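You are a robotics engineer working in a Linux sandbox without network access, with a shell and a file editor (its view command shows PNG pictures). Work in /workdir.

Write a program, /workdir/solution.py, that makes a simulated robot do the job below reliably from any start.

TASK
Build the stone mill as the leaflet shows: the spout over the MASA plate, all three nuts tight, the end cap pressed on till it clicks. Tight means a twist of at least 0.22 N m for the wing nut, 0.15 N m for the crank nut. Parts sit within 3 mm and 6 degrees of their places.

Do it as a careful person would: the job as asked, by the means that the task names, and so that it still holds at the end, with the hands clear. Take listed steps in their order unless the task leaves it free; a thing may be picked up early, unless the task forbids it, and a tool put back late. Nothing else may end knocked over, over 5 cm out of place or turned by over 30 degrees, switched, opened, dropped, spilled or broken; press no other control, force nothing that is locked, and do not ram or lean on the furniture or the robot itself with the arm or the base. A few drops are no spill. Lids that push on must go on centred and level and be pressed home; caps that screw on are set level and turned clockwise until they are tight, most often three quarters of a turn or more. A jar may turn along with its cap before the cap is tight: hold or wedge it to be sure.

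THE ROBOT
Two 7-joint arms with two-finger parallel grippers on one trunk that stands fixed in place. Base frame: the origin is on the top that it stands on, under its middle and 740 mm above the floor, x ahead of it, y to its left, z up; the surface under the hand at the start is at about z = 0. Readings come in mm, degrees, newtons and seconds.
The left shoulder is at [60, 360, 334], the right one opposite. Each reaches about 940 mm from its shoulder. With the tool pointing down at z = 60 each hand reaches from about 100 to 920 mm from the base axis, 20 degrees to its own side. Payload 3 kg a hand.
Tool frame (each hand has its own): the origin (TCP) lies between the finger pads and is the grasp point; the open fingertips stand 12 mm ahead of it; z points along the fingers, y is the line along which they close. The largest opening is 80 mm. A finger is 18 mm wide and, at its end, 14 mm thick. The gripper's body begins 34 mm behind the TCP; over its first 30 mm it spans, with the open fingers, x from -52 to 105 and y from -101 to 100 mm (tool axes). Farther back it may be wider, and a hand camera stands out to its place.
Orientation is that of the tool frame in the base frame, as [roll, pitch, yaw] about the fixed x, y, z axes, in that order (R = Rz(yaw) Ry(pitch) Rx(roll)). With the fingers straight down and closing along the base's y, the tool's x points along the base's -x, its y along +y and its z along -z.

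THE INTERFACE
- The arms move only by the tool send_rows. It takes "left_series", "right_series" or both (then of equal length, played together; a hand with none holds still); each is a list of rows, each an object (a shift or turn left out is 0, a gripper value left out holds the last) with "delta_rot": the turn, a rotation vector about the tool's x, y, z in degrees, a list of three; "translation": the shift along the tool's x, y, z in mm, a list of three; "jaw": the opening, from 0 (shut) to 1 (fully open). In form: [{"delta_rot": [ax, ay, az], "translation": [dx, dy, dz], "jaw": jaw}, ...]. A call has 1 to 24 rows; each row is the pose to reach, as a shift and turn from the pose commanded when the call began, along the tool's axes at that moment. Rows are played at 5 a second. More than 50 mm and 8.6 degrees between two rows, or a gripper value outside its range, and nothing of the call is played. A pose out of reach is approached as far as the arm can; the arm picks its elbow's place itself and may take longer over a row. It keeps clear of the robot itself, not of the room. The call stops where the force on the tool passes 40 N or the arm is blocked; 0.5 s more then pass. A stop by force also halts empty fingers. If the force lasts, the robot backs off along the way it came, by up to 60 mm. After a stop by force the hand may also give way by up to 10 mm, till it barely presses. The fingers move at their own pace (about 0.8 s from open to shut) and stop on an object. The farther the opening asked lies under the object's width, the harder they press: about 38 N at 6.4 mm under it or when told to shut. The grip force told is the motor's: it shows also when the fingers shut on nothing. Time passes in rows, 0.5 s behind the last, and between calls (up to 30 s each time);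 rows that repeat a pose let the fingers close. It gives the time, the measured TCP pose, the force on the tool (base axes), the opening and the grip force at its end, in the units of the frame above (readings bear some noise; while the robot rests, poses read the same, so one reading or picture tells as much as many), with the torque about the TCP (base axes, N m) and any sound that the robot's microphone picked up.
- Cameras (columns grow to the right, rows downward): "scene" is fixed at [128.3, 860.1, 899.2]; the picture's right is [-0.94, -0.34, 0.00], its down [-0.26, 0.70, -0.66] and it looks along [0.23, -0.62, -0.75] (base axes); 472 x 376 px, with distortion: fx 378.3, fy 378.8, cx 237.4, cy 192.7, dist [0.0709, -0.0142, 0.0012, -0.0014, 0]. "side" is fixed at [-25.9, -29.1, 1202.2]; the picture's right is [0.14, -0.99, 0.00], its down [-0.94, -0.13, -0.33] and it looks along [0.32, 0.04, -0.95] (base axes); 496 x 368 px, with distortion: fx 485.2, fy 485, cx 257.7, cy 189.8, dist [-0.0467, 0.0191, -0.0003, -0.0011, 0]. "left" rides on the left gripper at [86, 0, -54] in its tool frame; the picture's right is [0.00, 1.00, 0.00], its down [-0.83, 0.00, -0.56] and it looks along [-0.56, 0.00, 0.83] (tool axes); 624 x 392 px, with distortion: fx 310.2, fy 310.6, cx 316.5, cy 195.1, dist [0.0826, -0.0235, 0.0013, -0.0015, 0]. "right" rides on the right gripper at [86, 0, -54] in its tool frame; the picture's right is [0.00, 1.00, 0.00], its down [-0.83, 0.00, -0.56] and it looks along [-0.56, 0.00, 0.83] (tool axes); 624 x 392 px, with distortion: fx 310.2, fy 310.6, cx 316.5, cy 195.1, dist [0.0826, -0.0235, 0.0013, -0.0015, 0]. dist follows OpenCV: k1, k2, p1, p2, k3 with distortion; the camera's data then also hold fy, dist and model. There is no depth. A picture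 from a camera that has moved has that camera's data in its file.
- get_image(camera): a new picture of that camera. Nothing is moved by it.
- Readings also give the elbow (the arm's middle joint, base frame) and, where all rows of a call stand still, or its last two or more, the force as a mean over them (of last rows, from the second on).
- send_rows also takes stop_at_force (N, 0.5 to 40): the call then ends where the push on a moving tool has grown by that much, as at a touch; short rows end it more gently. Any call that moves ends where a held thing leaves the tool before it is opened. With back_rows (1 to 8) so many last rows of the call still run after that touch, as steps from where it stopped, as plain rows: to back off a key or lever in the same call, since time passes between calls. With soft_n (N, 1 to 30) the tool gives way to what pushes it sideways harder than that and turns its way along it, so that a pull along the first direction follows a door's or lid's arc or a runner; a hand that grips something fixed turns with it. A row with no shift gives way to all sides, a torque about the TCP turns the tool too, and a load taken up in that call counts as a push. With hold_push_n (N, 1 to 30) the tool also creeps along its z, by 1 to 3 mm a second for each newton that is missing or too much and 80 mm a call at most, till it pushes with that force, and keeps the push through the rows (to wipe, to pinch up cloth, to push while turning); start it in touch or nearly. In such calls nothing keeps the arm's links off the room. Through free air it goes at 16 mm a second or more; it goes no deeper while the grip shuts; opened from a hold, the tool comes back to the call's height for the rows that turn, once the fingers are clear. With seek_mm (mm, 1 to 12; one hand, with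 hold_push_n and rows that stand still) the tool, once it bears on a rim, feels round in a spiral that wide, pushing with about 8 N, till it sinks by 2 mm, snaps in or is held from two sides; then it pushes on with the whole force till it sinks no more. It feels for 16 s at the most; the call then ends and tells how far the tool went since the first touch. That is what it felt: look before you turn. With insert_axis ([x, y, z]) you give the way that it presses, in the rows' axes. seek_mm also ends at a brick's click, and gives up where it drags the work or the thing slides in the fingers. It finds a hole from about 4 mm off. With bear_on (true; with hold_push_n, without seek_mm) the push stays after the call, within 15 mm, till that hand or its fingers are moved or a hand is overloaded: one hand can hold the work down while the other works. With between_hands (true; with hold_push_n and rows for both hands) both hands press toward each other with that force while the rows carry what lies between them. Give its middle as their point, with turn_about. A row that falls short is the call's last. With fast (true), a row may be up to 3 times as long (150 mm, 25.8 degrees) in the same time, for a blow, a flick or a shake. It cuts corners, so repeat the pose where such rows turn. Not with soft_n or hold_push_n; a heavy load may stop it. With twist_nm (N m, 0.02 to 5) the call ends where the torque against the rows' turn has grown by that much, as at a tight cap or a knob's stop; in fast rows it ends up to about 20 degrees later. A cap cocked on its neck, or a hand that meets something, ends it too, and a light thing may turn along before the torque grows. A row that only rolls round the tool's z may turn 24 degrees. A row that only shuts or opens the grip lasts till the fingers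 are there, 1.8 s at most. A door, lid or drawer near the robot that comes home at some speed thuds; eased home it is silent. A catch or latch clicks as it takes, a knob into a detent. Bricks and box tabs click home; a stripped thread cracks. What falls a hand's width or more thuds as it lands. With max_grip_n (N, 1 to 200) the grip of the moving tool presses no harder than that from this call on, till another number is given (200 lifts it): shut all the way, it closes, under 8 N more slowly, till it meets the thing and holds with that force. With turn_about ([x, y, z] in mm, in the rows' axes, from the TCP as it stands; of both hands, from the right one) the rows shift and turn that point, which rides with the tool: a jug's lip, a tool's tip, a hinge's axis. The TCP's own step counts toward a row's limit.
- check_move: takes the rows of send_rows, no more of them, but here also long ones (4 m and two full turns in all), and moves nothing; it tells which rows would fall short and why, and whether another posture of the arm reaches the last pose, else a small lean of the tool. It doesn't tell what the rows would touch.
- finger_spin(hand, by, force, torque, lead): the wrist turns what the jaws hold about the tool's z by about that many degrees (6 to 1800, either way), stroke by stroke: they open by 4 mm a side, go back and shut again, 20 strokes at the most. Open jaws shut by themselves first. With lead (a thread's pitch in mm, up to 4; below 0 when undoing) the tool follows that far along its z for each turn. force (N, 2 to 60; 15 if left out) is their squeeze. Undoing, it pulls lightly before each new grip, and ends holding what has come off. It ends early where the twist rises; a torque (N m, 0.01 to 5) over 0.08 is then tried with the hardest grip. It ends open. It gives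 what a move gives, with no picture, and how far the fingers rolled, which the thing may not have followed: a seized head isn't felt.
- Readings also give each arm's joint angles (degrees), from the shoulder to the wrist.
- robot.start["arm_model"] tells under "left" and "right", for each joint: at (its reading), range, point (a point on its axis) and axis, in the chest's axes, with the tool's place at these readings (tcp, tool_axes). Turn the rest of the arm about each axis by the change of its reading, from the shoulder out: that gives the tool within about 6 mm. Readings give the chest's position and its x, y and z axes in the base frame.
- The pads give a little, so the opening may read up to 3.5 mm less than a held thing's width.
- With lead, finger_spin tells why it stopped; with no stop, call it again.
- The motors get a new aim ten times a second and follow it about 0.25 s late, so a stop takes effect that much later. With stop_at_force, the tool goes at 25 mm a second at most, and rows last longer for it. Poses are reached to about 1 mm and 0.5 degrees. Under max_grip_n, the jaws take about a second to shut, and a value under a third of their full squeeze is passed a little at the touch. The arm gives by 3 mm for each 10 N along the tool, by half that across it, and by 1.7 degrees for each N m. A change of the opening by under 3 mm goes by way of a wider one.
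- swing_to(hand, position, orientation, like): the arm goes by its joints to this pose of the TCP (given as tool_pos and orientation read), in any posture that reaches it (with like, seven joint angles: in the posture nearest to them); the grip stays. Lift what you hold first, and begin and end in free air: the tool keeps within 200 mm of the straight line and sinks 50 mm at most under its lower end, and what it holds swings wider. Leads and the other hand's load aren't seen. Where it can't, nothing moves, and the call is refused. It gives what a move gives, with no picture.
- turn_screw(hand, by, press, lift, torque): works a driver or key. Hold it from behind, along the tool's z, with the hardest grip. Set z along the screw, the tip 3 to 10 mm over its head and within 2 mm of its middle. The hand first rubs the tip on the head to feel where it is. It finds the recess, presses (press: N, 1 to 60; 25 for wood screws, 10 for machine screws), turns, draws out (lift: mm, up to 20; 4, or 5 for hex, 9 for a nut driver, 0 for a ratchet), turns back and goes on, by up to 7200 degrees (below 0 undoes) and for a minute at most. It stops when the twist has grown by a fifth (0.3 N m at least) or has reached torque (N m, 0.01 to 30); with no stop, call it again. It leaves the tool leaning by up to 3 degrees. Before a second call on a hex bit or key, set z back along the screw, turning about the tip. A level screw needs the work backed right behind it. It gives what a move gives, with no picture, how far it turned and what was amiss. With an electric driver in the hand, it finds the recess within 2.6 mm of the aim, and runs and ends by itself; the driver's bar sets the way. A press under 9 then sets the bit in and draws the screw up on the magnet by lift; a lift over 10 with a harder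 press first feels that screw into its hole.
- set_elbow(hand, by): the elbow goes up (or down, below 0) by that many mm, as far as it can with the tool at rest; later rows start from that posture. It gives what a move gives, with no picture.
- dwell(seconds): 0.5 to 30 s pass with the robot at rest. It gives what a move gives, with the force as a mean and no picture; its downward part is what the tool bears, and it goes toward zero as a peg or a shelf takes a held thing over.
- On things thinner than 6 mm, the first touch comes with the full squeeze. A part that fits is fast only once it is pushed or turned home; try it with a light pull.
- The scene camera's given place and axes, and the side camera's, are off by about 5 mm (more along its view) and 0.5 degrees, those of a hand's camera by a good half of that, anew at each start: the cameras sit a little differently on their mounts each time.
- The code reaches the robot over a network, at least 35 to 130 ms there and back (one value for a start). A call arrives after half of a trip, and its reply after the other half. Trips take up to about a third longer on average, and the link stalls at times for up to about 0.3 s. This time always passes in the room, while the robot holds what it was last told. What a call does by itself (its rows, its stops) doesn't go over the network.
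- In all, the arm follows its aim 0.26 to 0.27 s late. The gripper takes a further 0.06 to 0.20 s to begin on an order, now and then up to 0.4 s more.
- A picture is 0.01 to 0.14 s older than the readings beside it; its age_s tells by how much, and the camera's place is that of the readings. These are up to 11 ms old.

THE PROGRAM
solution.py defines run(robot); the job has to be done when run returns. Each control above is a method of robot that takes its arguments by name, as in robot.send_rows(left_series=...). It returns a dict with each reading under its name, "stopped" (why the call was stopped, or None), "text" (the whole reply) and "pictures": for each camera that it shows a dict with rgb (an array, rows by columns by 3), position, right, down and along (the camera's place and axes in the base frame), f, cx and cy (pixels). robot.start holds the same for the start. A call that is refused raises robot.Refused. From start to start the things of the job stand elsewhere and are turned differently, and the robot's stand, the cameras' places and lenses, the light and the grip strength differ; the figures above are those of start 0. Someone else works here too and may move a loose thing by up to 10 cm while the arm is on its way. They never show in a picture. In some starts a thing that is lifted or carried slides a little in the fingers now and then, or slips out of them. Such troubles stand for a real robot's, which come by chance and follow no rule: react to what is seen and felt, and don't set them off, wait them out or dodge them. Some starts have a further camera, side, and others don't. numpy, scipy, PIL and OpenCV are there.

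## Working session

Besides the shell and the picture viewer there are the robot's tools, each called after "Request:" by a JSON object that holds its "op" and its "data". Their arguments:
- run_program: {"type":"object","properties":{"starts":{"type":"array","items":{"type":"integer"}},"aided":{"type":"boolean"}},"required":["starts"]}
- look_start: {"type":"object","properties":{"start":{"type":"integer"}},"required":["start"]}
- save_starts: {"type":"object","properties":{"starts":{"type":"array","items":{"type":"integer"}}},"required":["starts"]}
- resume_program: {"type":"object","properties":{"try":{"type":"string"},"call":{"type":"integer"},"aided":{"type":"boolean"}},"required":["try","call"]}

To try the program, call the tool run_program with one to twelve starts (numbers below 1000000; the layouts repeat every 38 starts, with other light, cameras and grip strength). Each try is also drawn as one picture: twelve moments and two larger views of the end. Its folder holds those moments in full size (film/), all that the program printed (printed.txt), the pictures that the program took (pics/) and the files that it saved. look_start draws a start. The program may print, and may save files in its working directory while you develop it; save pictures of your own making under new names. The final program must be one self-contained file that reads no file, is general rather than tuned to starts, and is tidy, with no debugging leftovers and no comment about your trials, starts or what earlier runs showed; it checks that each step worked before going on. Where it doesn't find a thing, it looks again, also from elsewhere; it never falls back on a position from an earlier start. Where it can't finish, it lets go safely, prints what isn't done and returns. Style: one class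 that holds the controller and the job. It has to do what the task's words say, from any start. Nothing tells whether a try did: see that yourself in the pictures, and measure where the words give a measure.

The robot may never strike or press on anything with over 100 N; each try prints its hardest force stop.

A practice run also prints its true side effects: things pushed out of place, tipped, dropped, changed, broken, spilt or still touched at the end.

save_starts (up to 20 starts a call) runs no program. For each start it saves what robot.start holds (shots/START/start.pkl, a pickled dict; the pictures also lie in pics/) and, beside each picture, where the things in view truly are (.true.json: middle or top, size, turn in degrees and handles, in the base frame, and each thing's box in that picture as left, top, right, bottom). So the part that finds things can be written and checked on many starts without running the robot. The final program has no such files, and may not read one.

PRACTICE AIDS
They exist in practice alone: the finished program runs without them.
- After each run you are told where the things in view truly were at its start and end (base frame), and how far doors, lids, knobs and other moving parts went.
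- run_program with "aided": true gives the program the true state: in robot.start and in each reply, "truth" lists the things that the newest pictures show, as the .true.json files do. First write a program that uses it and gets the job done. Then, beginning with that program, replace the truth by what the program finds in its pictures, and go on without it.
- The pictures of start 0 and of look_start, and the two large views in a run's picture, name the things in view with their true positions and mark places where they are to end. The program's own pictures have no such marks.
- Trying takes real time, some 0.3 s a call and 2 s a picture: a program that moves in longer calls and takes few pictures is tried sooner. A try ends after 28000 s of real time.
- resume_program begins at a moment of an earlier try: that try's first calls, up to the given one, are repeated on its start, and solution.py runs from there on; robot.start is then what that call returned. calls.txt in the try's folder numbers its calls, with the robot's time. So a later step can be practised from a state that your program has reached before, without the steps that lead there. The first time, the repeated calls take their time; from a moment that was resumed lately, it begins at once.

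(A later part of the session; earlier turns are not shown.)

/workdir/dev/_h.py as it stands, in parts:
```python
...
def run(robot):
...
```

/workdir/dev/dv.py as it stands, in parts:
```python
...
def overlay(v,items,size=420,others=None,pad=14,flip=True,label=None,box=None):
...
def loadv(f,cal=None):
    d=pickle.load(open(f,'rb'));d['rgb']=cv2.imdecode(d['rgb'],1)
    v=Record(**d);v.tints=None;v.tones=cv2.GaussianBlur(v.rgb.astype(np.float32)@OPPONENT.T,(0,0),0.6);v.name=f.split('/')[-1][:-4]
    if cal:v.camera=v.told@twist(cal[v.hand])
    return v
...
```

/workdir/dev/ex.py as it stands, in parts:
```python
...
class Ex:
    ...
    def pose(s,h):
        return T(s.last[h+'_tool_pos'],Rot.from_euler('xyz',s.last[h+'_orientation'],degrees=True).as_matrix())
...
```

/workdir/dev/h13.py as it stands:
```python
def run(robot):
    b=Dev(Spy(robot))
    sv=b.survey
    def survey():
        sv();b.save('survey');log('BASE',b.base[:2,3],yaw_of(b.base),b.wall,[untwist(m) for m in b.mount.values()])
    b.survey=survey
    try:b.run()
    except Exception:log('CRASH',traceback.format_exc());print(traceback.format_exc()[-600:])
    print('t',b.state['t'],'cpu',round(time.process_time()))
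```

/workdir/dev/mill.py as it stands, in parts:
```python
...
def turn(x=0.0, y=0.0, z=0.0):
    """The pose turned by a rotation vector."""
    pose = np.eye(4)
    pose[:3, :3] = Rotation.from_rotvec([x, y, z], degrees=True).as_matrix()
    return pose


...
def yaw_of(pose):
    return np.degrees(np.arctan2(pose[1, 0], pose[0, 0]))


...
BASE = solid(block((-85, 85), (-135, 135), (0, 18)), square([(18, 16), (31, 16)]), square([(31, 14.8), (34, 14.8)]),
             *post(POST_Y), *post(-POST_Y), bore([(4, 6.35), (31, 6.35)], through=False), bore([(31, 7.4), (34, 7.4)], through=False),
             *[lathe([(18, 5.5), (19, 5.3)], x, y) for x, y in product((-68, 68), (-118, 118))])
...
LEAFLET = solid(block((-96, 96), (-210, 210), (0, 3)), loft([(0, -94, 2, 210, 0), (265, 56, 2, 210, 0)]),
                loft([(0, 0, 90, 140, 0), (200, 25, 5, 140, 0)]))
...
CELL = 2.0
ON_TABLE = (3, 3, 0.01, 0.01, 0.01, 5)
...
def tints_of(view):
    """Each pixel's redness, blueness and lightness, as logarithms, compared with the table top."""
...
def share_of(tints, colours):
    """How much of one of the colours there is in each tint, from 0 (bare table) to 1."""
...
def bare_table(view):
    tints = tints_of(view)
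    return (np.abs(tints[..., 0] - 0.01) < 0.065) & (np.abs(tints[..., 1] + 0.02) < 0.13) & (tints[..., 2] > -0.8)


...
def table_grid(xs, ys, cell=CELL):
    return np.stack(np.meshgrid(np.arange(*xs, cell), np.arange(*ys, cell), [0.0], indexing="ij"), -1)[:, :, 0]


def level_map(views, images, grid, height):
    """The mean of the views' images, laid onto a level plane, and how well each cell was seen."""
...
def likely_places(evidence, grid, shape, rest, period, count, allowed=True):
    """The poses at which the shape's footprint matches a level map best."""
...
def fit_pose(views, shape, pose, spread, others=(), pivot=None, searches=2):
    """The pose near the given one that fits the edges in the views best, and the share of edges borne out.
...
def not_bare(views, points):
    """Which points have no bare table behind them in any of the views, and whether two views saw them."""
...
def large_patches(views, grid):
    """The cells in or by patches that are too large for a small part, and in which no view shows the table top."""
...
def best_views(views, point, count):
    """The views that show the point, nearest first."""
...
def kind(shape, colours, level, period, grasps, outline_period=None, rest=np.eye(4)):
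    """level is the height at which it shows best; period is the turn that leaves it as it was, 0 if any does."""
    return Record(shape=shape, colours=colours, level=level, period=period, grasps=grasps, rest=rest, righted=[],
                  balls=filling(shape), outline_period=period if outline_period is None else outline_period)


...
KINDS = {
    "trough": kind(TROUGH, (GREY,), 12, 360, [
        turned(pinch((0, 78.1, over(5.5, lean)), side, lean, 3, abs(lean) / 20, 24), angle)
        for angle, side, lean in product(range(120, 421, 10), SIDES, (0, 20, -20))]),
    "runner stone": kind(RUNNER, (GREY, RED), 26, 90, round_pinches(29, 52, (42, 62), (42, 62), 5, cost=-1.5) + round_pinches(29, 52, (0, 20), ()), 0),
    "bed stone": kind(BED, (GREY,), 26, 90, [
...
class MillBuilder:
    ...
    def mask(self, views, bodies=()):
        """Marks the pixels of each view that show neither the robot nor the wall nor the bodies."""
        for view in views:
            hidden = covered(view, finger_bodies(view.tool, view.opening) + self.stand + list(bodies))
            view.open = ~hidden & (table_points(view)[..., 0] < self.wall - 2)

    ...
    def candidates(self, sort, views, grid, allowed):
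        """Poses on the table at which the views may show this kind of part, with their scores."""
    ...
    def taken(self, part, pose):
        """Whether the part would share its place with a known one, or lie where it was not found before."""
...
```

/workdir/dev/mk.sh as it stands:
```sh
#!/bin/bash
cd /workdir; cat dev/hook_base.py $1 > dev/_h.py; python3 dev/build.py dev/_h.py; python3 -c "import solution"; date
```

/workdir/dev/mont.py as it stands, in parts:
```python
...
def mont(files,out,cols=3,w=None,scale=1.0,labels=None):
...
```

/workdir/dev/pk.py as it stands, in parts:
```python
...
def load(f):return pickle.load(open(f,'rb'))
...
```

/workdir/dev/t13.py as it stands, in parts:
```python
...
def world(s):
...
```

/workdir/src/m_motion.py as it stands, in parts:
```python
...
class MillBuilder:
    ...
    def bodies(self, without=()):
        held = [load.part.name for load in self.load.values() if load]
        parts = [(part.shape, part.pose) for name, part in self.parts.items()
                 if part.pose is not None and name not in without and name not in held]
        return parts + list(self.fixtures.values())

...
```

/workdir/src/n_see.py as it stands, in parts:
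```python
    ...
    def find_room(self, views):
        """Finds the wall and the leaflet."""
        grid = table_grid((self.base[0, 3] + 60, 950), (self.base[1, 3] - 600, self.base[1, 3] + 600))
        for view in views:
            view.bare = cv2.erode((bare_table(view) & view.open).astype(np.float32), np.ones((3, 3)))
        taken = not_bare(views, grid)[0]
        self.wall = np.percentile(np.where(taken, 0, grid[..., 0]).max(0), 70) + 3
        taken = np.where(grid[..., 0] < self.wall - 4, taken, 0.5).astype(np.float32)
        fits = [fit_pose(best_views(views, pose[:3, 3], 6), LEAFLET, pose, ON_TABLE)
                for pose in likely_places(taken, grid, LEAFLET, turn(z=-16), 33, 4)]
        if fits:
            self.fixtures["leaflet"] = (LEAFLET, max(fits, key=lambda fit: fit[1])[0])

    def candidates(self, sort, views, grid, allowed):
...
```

View /workdir/v/a.png

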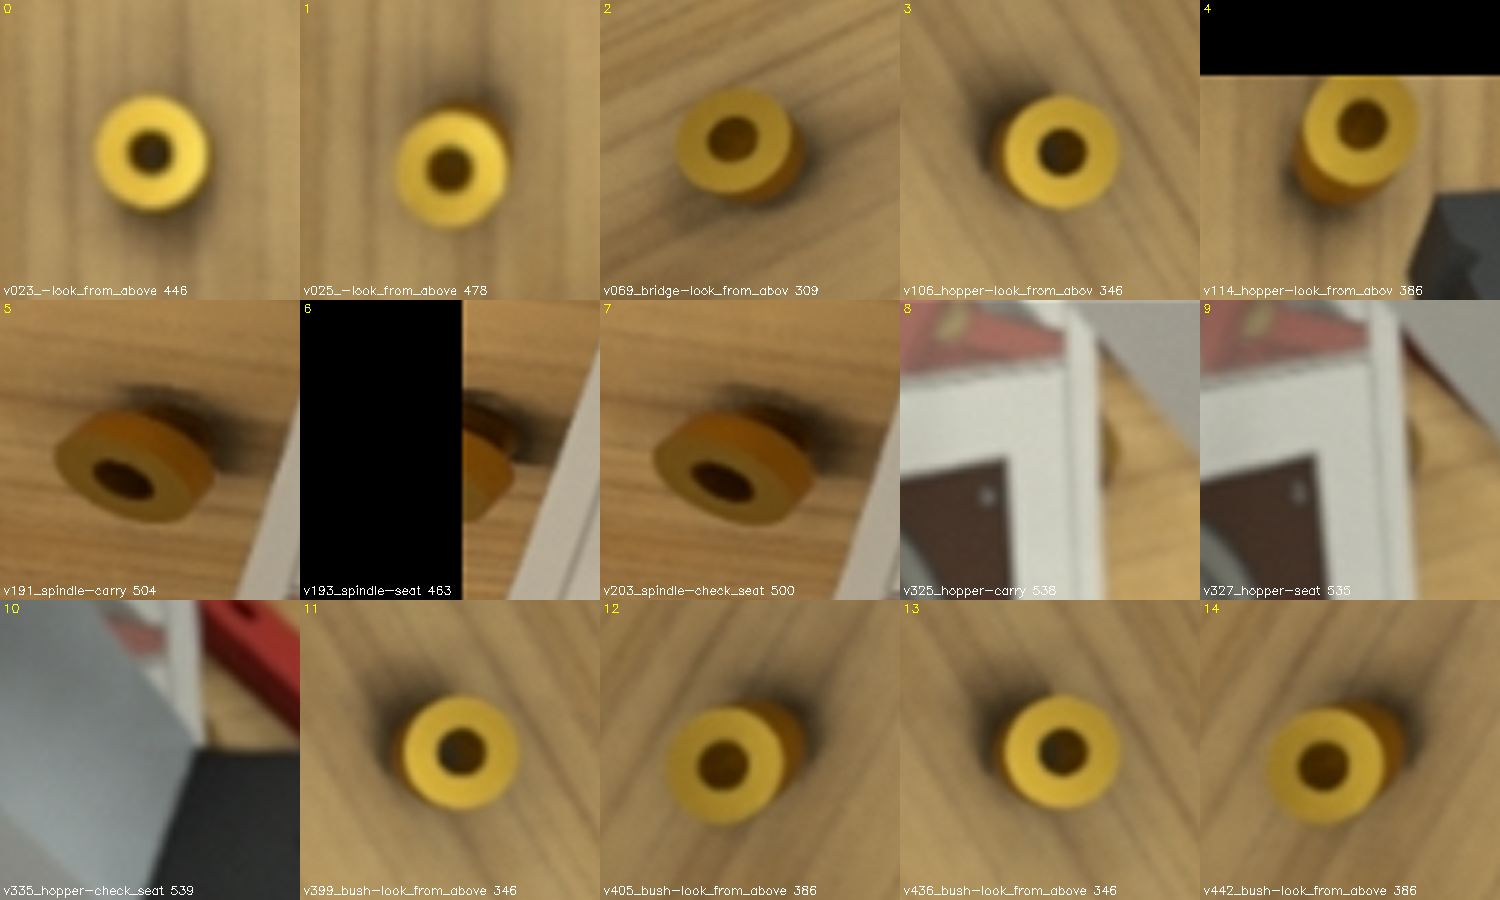

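View /workdir/v/b.png

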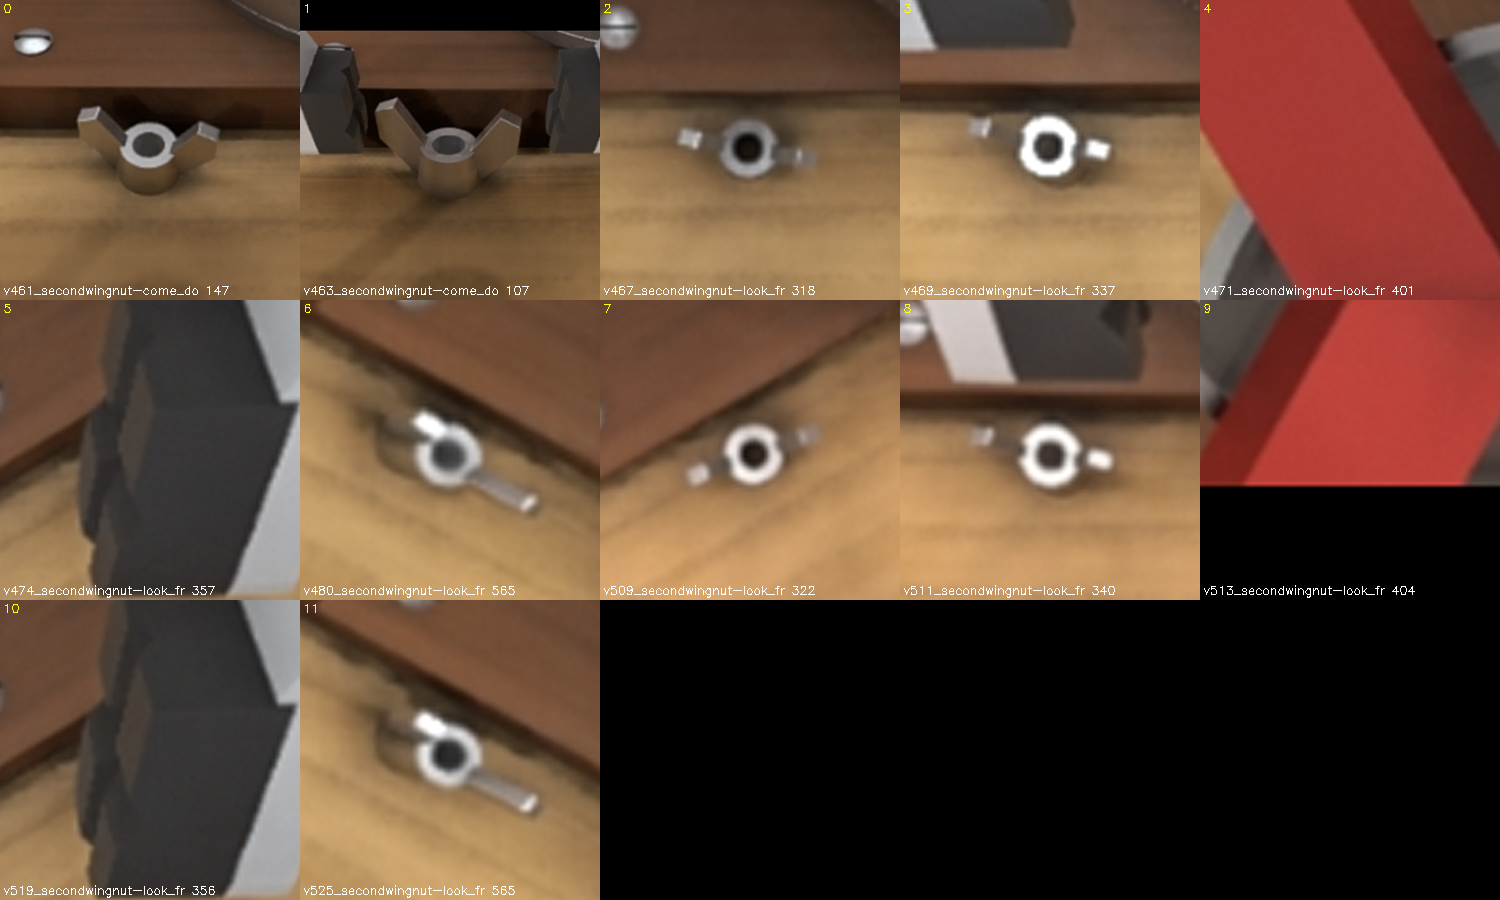

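View /workdir/v/c.png

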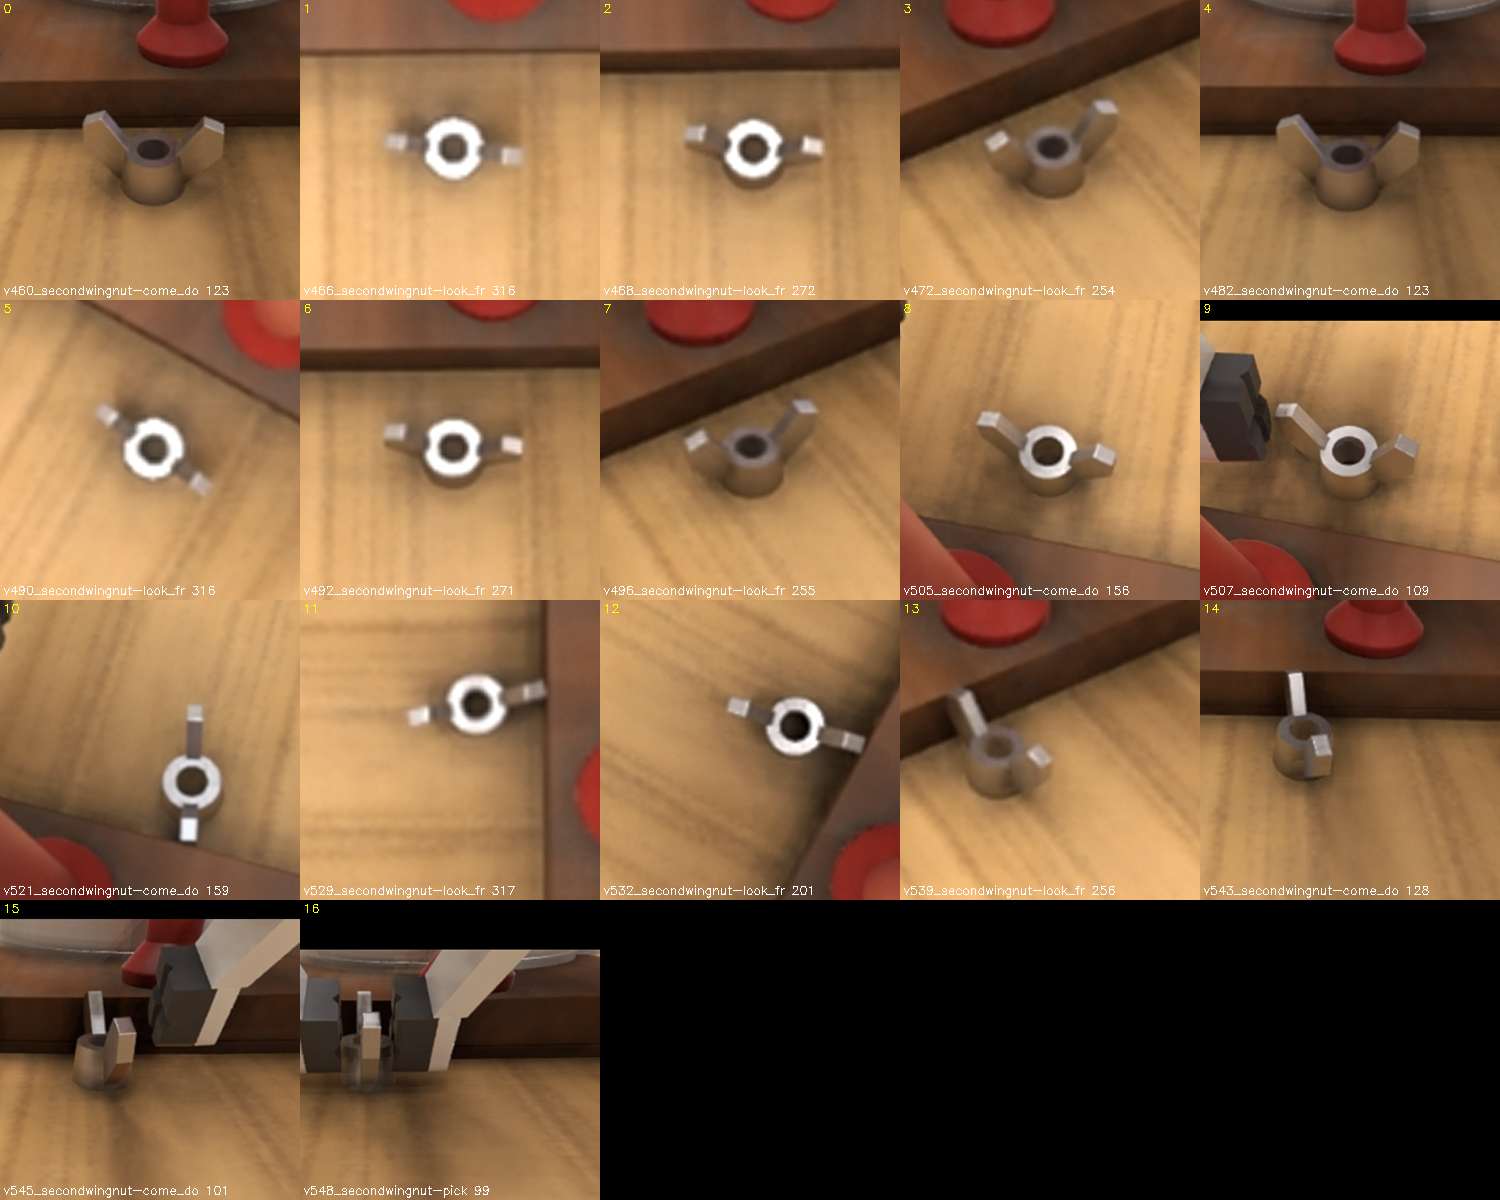

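```bash
cd /workdir/dev; export OMP_NUM_THREADS=1 OPENBLAS_NUM_THREADS=1; grep BASE ../runs/034_start*/log.txt | cut -c1-90; cat > t73.py <<'EOF'
from t60 import *
def restore(run,ck):
    s=int(run.split('start')[1]);b=world(s%38);b.__class__=E;b.out=[];b.q=[]
    d=pickle.load(open(f'/workdir/runs/{run}/ck_{ck}.pkl','rb'))
    for k,v in d.items():setattr(b,k,v)
    for p in b.parts.values():
        p.shape=KINDS[p.sort].shape
        if not p.kind.righted:p.kind=KINDS[p.sort]
    b.fixtures={k:({'base':BASE,'leaflet':LEAFLET}[k],P) for k,(s,P) in b.fixtures.items()};b.unseen=[]
    return b
def trace(b,part,views,true):
    around=np.r_[true,0.]
    grid=table_grid(around[0]+np.array([-240,240]),around[1]+np.array([-240,240]));b.mask(views,b.bodies())
    i=tuple(np.round((around[:2]-grid[0,0,:2])/CELL).astype(int))
    lp=large_patches(views,grid);sort=part.kind
    ev,w=level_map(views,[share_of(tints_of(v),sort.colours) for v in views],grid,sort.level)
    print('large',lp[i],'weight',w[i],'ev',ev[i[0]-5:i[0]+6,i[1]-5:i[1]+6].mean())
    for e in b.candidates(sort,views,grid,~lp):print('  cand',e.pose[:2,3],round(e.score,2),b.taken(part,e.pose))
    return [np.uint8(255*np.dstack([ev,ev,np.maximum(ev,lp*.5)]).clip(0,1)[::-1,::-1])]
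if __name__=='__main__':
    b=restore('034_start52','trouble1');print(b.wall,b.fixtures['leaflet'][1][:2,3]);ims=[]
    for n in (23,25,399,405):ims+=trace(b,b.parts['bush'],[V('034_start52',n)],(626,-301))
    b=restore('034_start62','trouble1');print(b.wall)
    for n in (467,469,509):ims+=trace(b,b.parts['second wing nut'],[V('034_start62',n)],(286,64))
    mont([cv2.resize(i,(400,400)) for i in ims],'/workdir/v/a.png',4)
EOF
python3 t73.py
```

```text
../runs/034_start50/log.txt:BASE [384.8 -19.7] 0.0002983455117294566 743.7501847980333 [ar
../runs/034_start52/log.txt:BASE [384.9 -20. ] -0.10098809656416262 745.9400436503329 [arr
../runs/034_start53/log.txt:BASE [385.1  78.4] 0.04891051693015403 744.1151503803844 [arra
../runs/034_start54/log.txt:BASE [385.3  30.1] 0.041574959265692865 744.3323330895017 [arr
../runs/034_start56/log.txt:BASE [385.7 -19.8] 0.10757658828106999 744.6826192973073 [arra
../runs/034_start59/log.txt:BASE [385.  -19.5] 0.034813951924931294 744.0054226420618 [arr
../runs/034_start60/log.txt:BASE [334.9 -18.7] 0.04306882895477099 693.9471651162228 [arra
../runs/034_start61/log.txt:BASE [384.9 179.2] 0.05583446664599451 743.9087101558057 [arra
../runs/034_start62/log.txt:BASE [384.1 -20.3] -0.10879066275589987 743.1179062354811 [arr
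../runs/034_start63/log.txt:BASE [335.6  29. ] 0.017761169742491367 694.6144601578175 [arr
../runs/034_start67/log.txt:BASE [384.3 -22. ] 0.020788135240107686 745.2667618111914 [arr
../runs/034_start68/log.txt:BASE [385.3  78.8] -0.02241975570418691 744.3442275378195 [arr
745.9400436503329 [638.28 -96.91]
large True weight 1e-06 ev 0.0
large True weight 1e-06 ev 0.0
large True weight 1e-06 ev 0.0
large True weight 1e-06 ev 0.0
  cand [ 701.87 -530.98] 0.0 False
743.1179062354811
large True weight 0.9998577611296977 ev 0.5452053
large True weight 0.7059326654077084 ev 0.5506533
large True weight 0.9999384192440727 ev 0.5987276
```

```bash
cd /workdir; for r in 034_start59 034_start54 033_start45; do echo == $r; grep -B12 "TROUBLE the fingers missed" runs/$r/log.txt | grep -E "plan|confirm|send_" | cut -c1-230; done; echo; grep -h -E "plan (first|second) wing nut" runs/03[1-4]*/log.txt | awk '{print $6}' | sort | uniq -c; grep -h -A25 -E "plan (first|second) wing nut" runs/03[1-4]*/log.txt | grep -E "^    grasp" | awk '{print $NF}' | sort -n | tr '\n' ' '
```

```text
== 034_start59
    confirm [0.08, -0.26, 0.0, 0.0, 0.0, -0.09] 0.31
  #506 976.6 send_ l n12 [-16.3  -0.9  51.3][0.1 0.  0.1] {'stop_at_force': 6} -> [406.0, 145.4, 26.2] [-179.9, -15.9, -78.2] F[-0.2, 0.4, -1.1] M[0.0, 0.03, -0.02] o60.8 g0.1  
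    confirm [0.19, 0.05, 0.01, 0.0, 0.0, -0.03] 0.21
  #508 978.3 send_ l n4 [-1.8  0.1  6.5][ 0. -0.  0.] {'stop_at_force': 5} -> [405.5, 145.1, 20.4] [-179.9, -15.9, -78.2] F[0.1, -0.9, 0.2] M[0.02, 0.0, -0.05] o60.8 g0.0  
  #509 979.7 send_ l n1 [0. 0. 0.][0. 0. 0.]  -> [406.2, 144.9, 22.8] [-179.7, -16.0, -78.3] F[0.9, -0.8, 8.5] M[-0.05, -0.04, -0.01] o3.0 g43.2  
  #510 981.9 send_ l n1 [0. 0. 0.][0. 0. 0.]  -> [405.9, 145.2, 22.7] [-179.8, -16.0, -78.2] F[-0.9, 0.4, -0.5] M[-0.01, -0.01, -0.01] o61.2 g0.1  
== 034_start54
    confirm [1.33, -0.66, -0.0, 0.0, 0.0, -0.46] 0.33
  #415 745.5 send_ r n12 [-17.4   0.5  50. ][-0.2 -0.1  0.5] {'stop_at_force': 6} -> [498.7, 122.4, 26.4] [-180.0, -19.9, -166.9] F[-0.1, -0.8, 0.1] M[0.03, -0.01, 0.01] o42.8 g0.2  
    confirm [0.29, -0.01, -0.31, 0.0, 0.0, 0.51] 0.27
  #417 747.2 send_ r n4 [-2.9  0.2  7.1][ 0.2  0.1 -0.5] {'stop_at_force': 5} -> [498.1, 123.4, 21.1] [179.9, -19.9, -166.4] F[-1.2, 0.5, -0.5] M[0.0, 0.01, -0.06] o42.8 g0.1  
  #418 748.3 send_ r n1 [0. 0. 0.][0. 0. 0.]  -> [498.8, 123.7, 23.2] [179.9, -19.7, -166.4] F[1.4, -0.1, 4.9] M[0.03, -0.01, 0.0] o3.1 g34.1  
  #419 749.9 send_ r n1 [0. 0. 0.][0. 0. 0.]  -> [498.7, 123.7, 23.1] [180.0, -19.9, -166.4] F[0.8, -0.3, 0.1] M[0.02, 0.01, 0.0] o43.2 g0.1  
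== 033_start45
    confirm [-1.09, -1.16, -0.0, -0.0, -0.0, -0.12] 0.15
  #434 832.4 send_ r n12 [19.4  0.4 48.9][0.1 0.1 0. ] {'stop_at_force': 6} -> [111.7, 18.8, 27.6] [-179.9, 20.9, 15.9] F[-0.7, 0.5, -0.6] M[0.02, -0.02, 0.02] o43.2 g0.1  
    confirm [-0.23, 0.43, -0.59, -0.0, -0.0, 0.14] 0.11
  #436 834.0 send_ r n4 [ 2.2 -0.   7.5][-0.1 -0.  -0.1] {'stop_at_force': 5} -> [109.8, 17.6, 20.1] [-179.9, 20.9, 15.9] F[0.3, -0.6, -0.7] M[-0.01, -0.02, 0.03] o43.2 g0.0  
  #437 835.2 send_ r n1 [0. 0. 0.][0. 0. 0.]  -> [109.8, 17.5, 20.1] [-179.9, 20.9, 15.9] F[0.5, -0.6, 0.9] M[0.03, -0.01, 0.01] o14.4 g38.0  
  #438 836.2 send_ r n1 [0. 0. 0.][0. 0. 0.]  -> [109.8, 17.5, 20.1] [-179.9, 20.9, 15.9] F[-0.4, -0.2, 0.3] M[-0.01, -0.02, -0.01] o43.7 g0.1  

     33 False
     64 True
13.8 14.3 14.3 14.4 14.4 14.4 14.5 14.5 14.5 14.5 14.5 14.5 14.6 14.6 14.6 14.6 14.6 14.7 14.7 14.7 14.7 14.7 14.7 14.7 14.7 14.7 14.7 14.7 14.7 14.7 14.8 14.8 14.8 14.8 14.8 14.8 14.8 14.8 14.8 14.9 14.9 14.9 14.9 14.9 14.9 14.9 15.0 15.0 15.0 15.0 15.0 15.0 15.0 15.0 15.0 15.0 15.0 15.1 15.1 15.1 15.1 15.1 15.1 15.1 15.1 15.1 15.1 15.1 15.2 15.2 15.2 15.3 15.3 15.3 15.4 15.4 15.4 34.8 34.8 34.9 35.2 35.2 35.4 35.4 35.4 35.6 
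```

```bash
cd /workdir; python3 - <<'EOF'
import pickle,glob,sys,re,json
sys.path.insert(0,'dev')
import numpy as np
W=pickle.load(open('dev/worlds.pkl','rb'))
for d in sorted(glob.glob('runs/03[1-4]_*')):
    s=int(d.split('start')[1]);c=pickle.load(open(d+'/ck_survey.pkl','rb'));P=c['fixtures']['leaflet'][1];T=W[s%38]['leaflet']
    y=lambda P:np.degrees(np.arctan2(P[1,0],P[0,0]))
    print(d[5:],s%38,(P[:2,3]-T[:2,3]).round(0),round(y(P)-y(T)),'true rel base',(T[:2,3]-W[s%38]['base'][:2,3]).round(),round(y(T)),'missing',[n for n,p in c['parts'].items() if p.pose is None])
EOF
```

```text
031_start127 13 [-30.  11.] 1 true rel base [250.   0.] 0 missing []
031_start69 31 [0. 1.] 0 true rel base [256.  16.] 0 missing []
031_start93 17 [1. 0.] 0 true rel base [254.   0.] 0 missing []
031_start95 19 [-1.  1.] -1 true rel base [208.  33.] 3 missing []
032_start165 13 [-27.  11.] 1 true rel base [250.   0.] 0 missing []
032_start41 3 [ 0. -0.] 0 true rel base [254.   0.] 0 missing []
032_start48 10 [-1.  1.] 0 true rel base [258. -38.] 0 missing []
032_start58 20 [-0. -2.] 0 true rel base [258.  37.] -2 missing []
032_start65 27 [-1. -2.] 0 true rel base [232.  59.] 2 missing []
032_start66 28 [ 2. -0.] 0 true rel base [250.  28.] -1 missing []
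032_start71 33 [-0. -1.] 0 true rel base [245.  10.] -4 missing []
032_start73 35 [-0.  2.] 0 true rel base [253.   4.] 0 missing []
033_start38 0 [1. 1.] 0 true rel base [248.   9.] -1 missing []
033_start39 1 [-0.  1.] 0 true rel base [254.  -4.] 0 missing []
033_start40 2 [-1.  1.] 0 true rel base [254.   0.] 0 missing []
033_start43 5 [-1.  0.] 0 true rel base [254.   0.] 0 missing []
033_start44 6 [-1.  1.] 0 true rel base [215.  49.] -5 missing []
033_start45 7 [-0.  1.] 0 true rel base [259.  38.] 2 missing []
033_start46 8 [ 3. -0.] 0 true rel base [250.   0.] 0 missing []
033_start49 11 [ 2. -0.] 0 true rel base [260.  22.] 0 missing []
034_start50 12 [-1.  0.] 0 true rel base [254.   0.] 0 missing []
034_start52 14 [ -1. -77.] 0 true rel base [254.   0.] 0 missing ['bush']
034_start53 15 [ 0. -1.] 0 true rel base [245.  20.] 0 missing []
034_start54 16 [0. 1.] 0 true rel base [259.  13.] 0 missing []
034_start56 18 [1. 1.] 0 true rel base [237.   0.] 1 missing []
034_start59 21 [-0.  0.] 0 true rel base [222.  15.] 5 missing []
034_start60 22 [1. 0.] -1 true rel base [243.  17.] 0 missing []
034_start61 23 [ 0. -1.] 0 true rel base [248.  -7.] 0 missing []
034_start62 24 [-1. -0.] 0 true rel base [249.  10.] 1 missing []
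034_start63 25 [ 1. -1.] 0 true rel base [254. -14.] 1 missing []
034_start67 29 [-1. -1.] 0 true rel base [253.   7.] 0 missing []
034_start68 30 [ 1. -0.] 0 true rel base [261.   5.] -1 missing []
```

```bash
cd /workdir/dev; export OMP_NUM_THREADS=1 OPENBLAS_NUM_THREADS=1; cat > t74.py <<'EOF'
from t73 import *
W=pickle.load(open('/workdir/dev/worlds.pkl','rb'))
def surveyed(run):
    b=restore(run,'survey');vs=[loadv(f) for f in sorted(glob.glob(f'/workdir/runs/{run}/v0[0-3]?_-look*.pkl'))]
    for v in vs:v.camera=v.told@b.mount[v.hand]
    b.wall=1000.;b.mask(vs);return b,vs
if __name__=='__main__':
  ims=[]
  for run in ('034_start52','032_start165','034_start50'):
    b,views=surveyed(run);self=b;T=W[int(run.split('start')[1])%38]['leaflet']
    grid = table_grid((self.base[0, 3] + 60, 950), (self.base[1, 3] - 600, self.base[1, 3] + 600))
    for view in views:view.bare = cv2.erode((bare_table(view) & view.open).astype(np.float32), np.ones((3, 3)))
    taken = not_bare(views, grid)[0]
    self.wall = np.percentile(np.where(taken, 0, grid[..., 0]).max(0), 70) + 3
    taken = np.where(grid[..., 0] < self.wall - 4, taken, 0.5).astype(np.float32)
    print(run,'true',T[:2,3],yaw_of(T),fit_pose(best_views(views,T[:3,3],6),LEAFLET,T,ON_TABLE)[1])
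    for pose in likely_places(taken, grid, LEAFLET, turn(z=-16), 33, 4):
        P,s=fit_pose(best_views(views, pose[:3, 3], 6), LEAFLET, pose, ON_TABLE);print('  ',pose[:2,3],round(yaw_of(pose)),P[:2,3],round(yaw_of(P)),round(s,3))
    ims.append(cv2.resize(np.uint8(255*np.dstack([taken]*3))[::-1,::-1],(800,340)))
    v=best_views(views,T[:3,3],6)[0];ims.append(cv2.resize(overlay(v,[(LEAFLET,T)],800,box=[[0,0],[623,391]])[130:670],(800,540)))
  mont(ims,'/workdir/v/a.png',2)
EOF
python3 t74.py
```

```text
034_start52 true [639. -20.] 0.0 0.5427223962709111
   [638.94 -20.02] 0 [639.16 -20.68] 0 0.543
   [638.94 -98.02] 0 [638.28 -96.91] 0 0.584
   [638.94  93.98] 0 [640.19  94.47] 0 0.33
   [852.94 367.98] 0 [841.2  368.27] 0 0.509
032_start165 true [635. 480.] 0.0 0.2654178695136341
   [605.98 491.45] 0 [607.61 491.14] 1 0.58
   [643.98 491.45] 0 [644.3  493.95] -3 0.2
   [541.98 489.45] 0 [544.48 489.73] 1 0.163
   [541.98 437.45] 0 [544.12 436.43] 1 0.127
034_start50 true [639. -20.] 0.0 0.7030802752191768
   [638.75 -19.66] 0 [638.37 -19.8 ] 0 0.701
   [616.75 128.34] 8 [619.58 126.93] 6 0.131
   [ 570.75 -213.66] -16 [ 571.72 -213.32] -17 0.09
   [ 590.75 -145.66] -16 [ 590.85 -145.45] -17 0.107
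```

View /workdir/v/a.png

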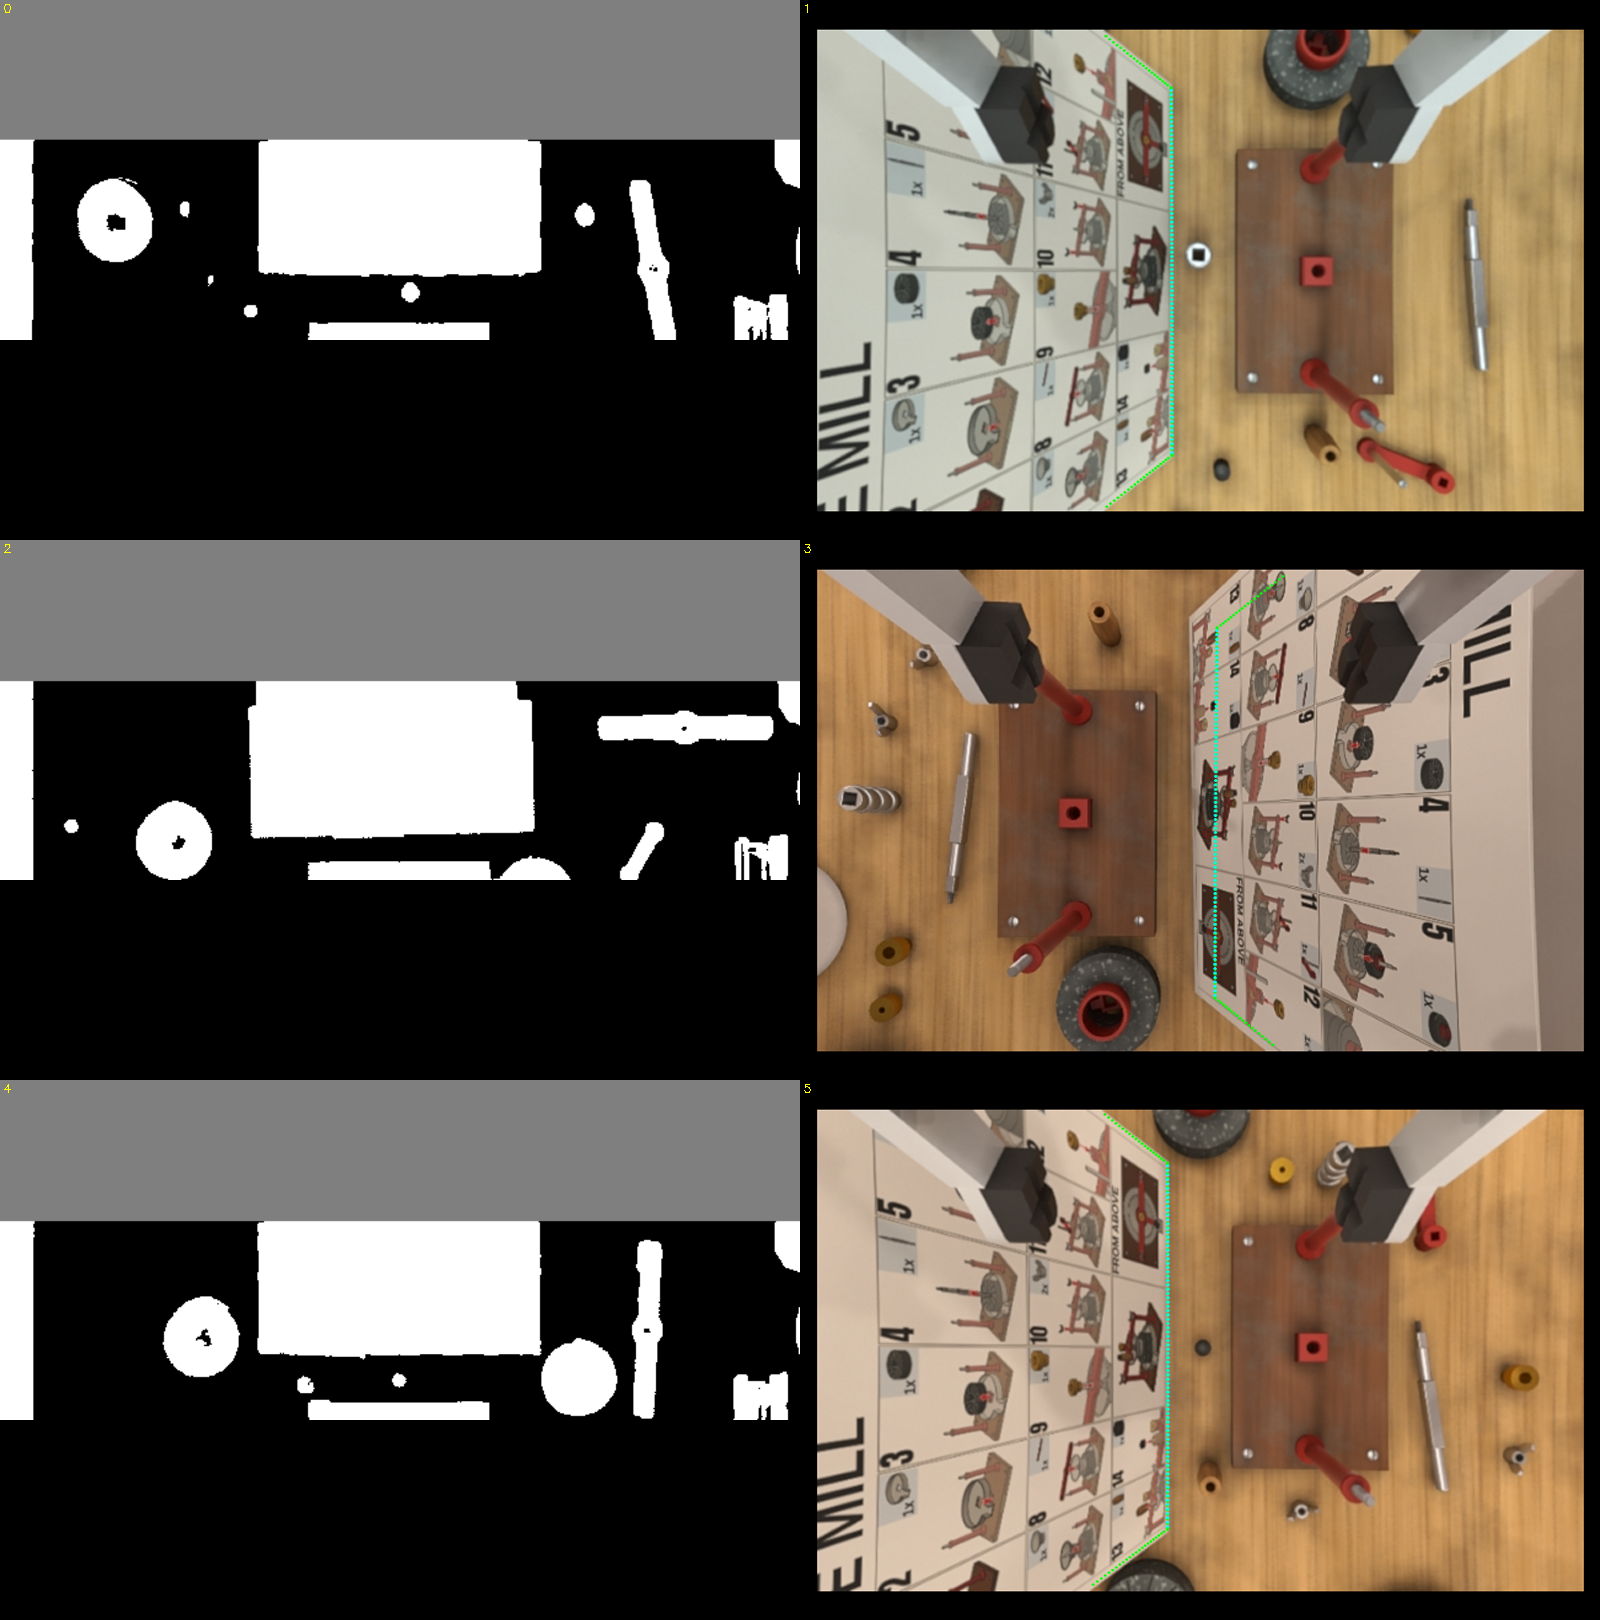

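```bash
cd /workdir; export OMP_NUM_THREADS=1 OPENBLAS_NUM_THREADS=1; cat > /tmp/e2.py <<'EOF'
import sys;sys.path.insert(0,'dev');from sub import *
sub('n_see.py','''        fits = [fit_pose(best_views(views, pose[:3, 3], 6), LEAFLET, pose, ON_TABLE)
                for pose in likely_places(taken, grid, LEAFLET, turn(z=-16), 33, 4)]
        if fits:
            self.fixtures["leaflet"] = (LEAFLET, max(fits, key=lambda fit: fit[1])[0])
''','''        for pose in likely_places(taken, grid, LEAFLET, turn(z=-16), 33, 1):
            self.fixtures["leaflet"] = (LEAFLET, fit_pose(best_views(views, pose[:3, 3], 6), LEAFLET, pose, ON_TABLE)[0])
''')
EOF
python3 /tmp/e2.py; dev/mk.sh dev/h13.py; cd dev; cat > t75.py <<'EOF'
from t74 import *
for d in sorted(glob.glob('/workdir/runs/03[1-4]_*'))[int(sys.argv[1])::2]:
    run=d.split('/')[-1];b,vs=surveyed(run);T=W[int(run.split('start')[1])%38]['leaflet'];b.find_room(vs);P=b.fixtures['leaflet'][1]
    print(run,(P[:2,3]-T[:2,3]).round(),round(yaw_of(P)-yaw_of(T)),end=' | ',flush=True)
EOF
(python3 t75.py 0 > /tmp/a.txt & python3 t75.py 1 > /tmp/b.txt; wait); cat /tmp/a.txt /tmp/b.txt
```

```text
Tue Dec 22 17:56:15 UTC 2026
031_start127 [-30.  11.] 1 | 031_start93 [1. 0.] 0 | 032_start165 [-27.  11.] 1 | 032_start48 [-1.  1.] 0 | 032_start65 [-1. -2.] 0 | 032_start71 [-0. -1.] 0 | 033_start38 [1. 1.] 0 | 033_start40 [-1.  1.] 0 | 033_start44 [-1.  1.] 0 | 033_start46 [ 3. -0.] 0 | 034_start50 [-1.  0.] 0 | 034_start53 [ 0. -1.] 0 | 034_start56 [1. 1.] 0 | 034_start60 [1. 0.] -1 | 034_start62 [-1. -0.] 0 | 034_start67 [-1. -1.] 0 | 031_start69 [0. 1.] 0 | 031_start95 [-1.  1.] -1 | 032_start41 [ 0. -0.] 0 | 032_start58 [-0. -2.] 0 | 032_start66 [ 2. -0.] 0 | 032_start73 [-0.  2.] 0 | 033_start39 [-0.  1.] 0 | 033_start43 [-1.  0.]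 0 | 033_start45 [-0.  1.] 0 | 033_start49 [ 2. -0.] 0 | 034_start52 [ 0. -1.] 0 | 034_start54 [0. 1.] 0 | 034_start59 [-0.  0.] 0 | 034_start61 [ 0. -1.] 0 | 034_start63 [ 1. -1.] 0 | 034_start68 [ 1. -0.] 0 | 
```

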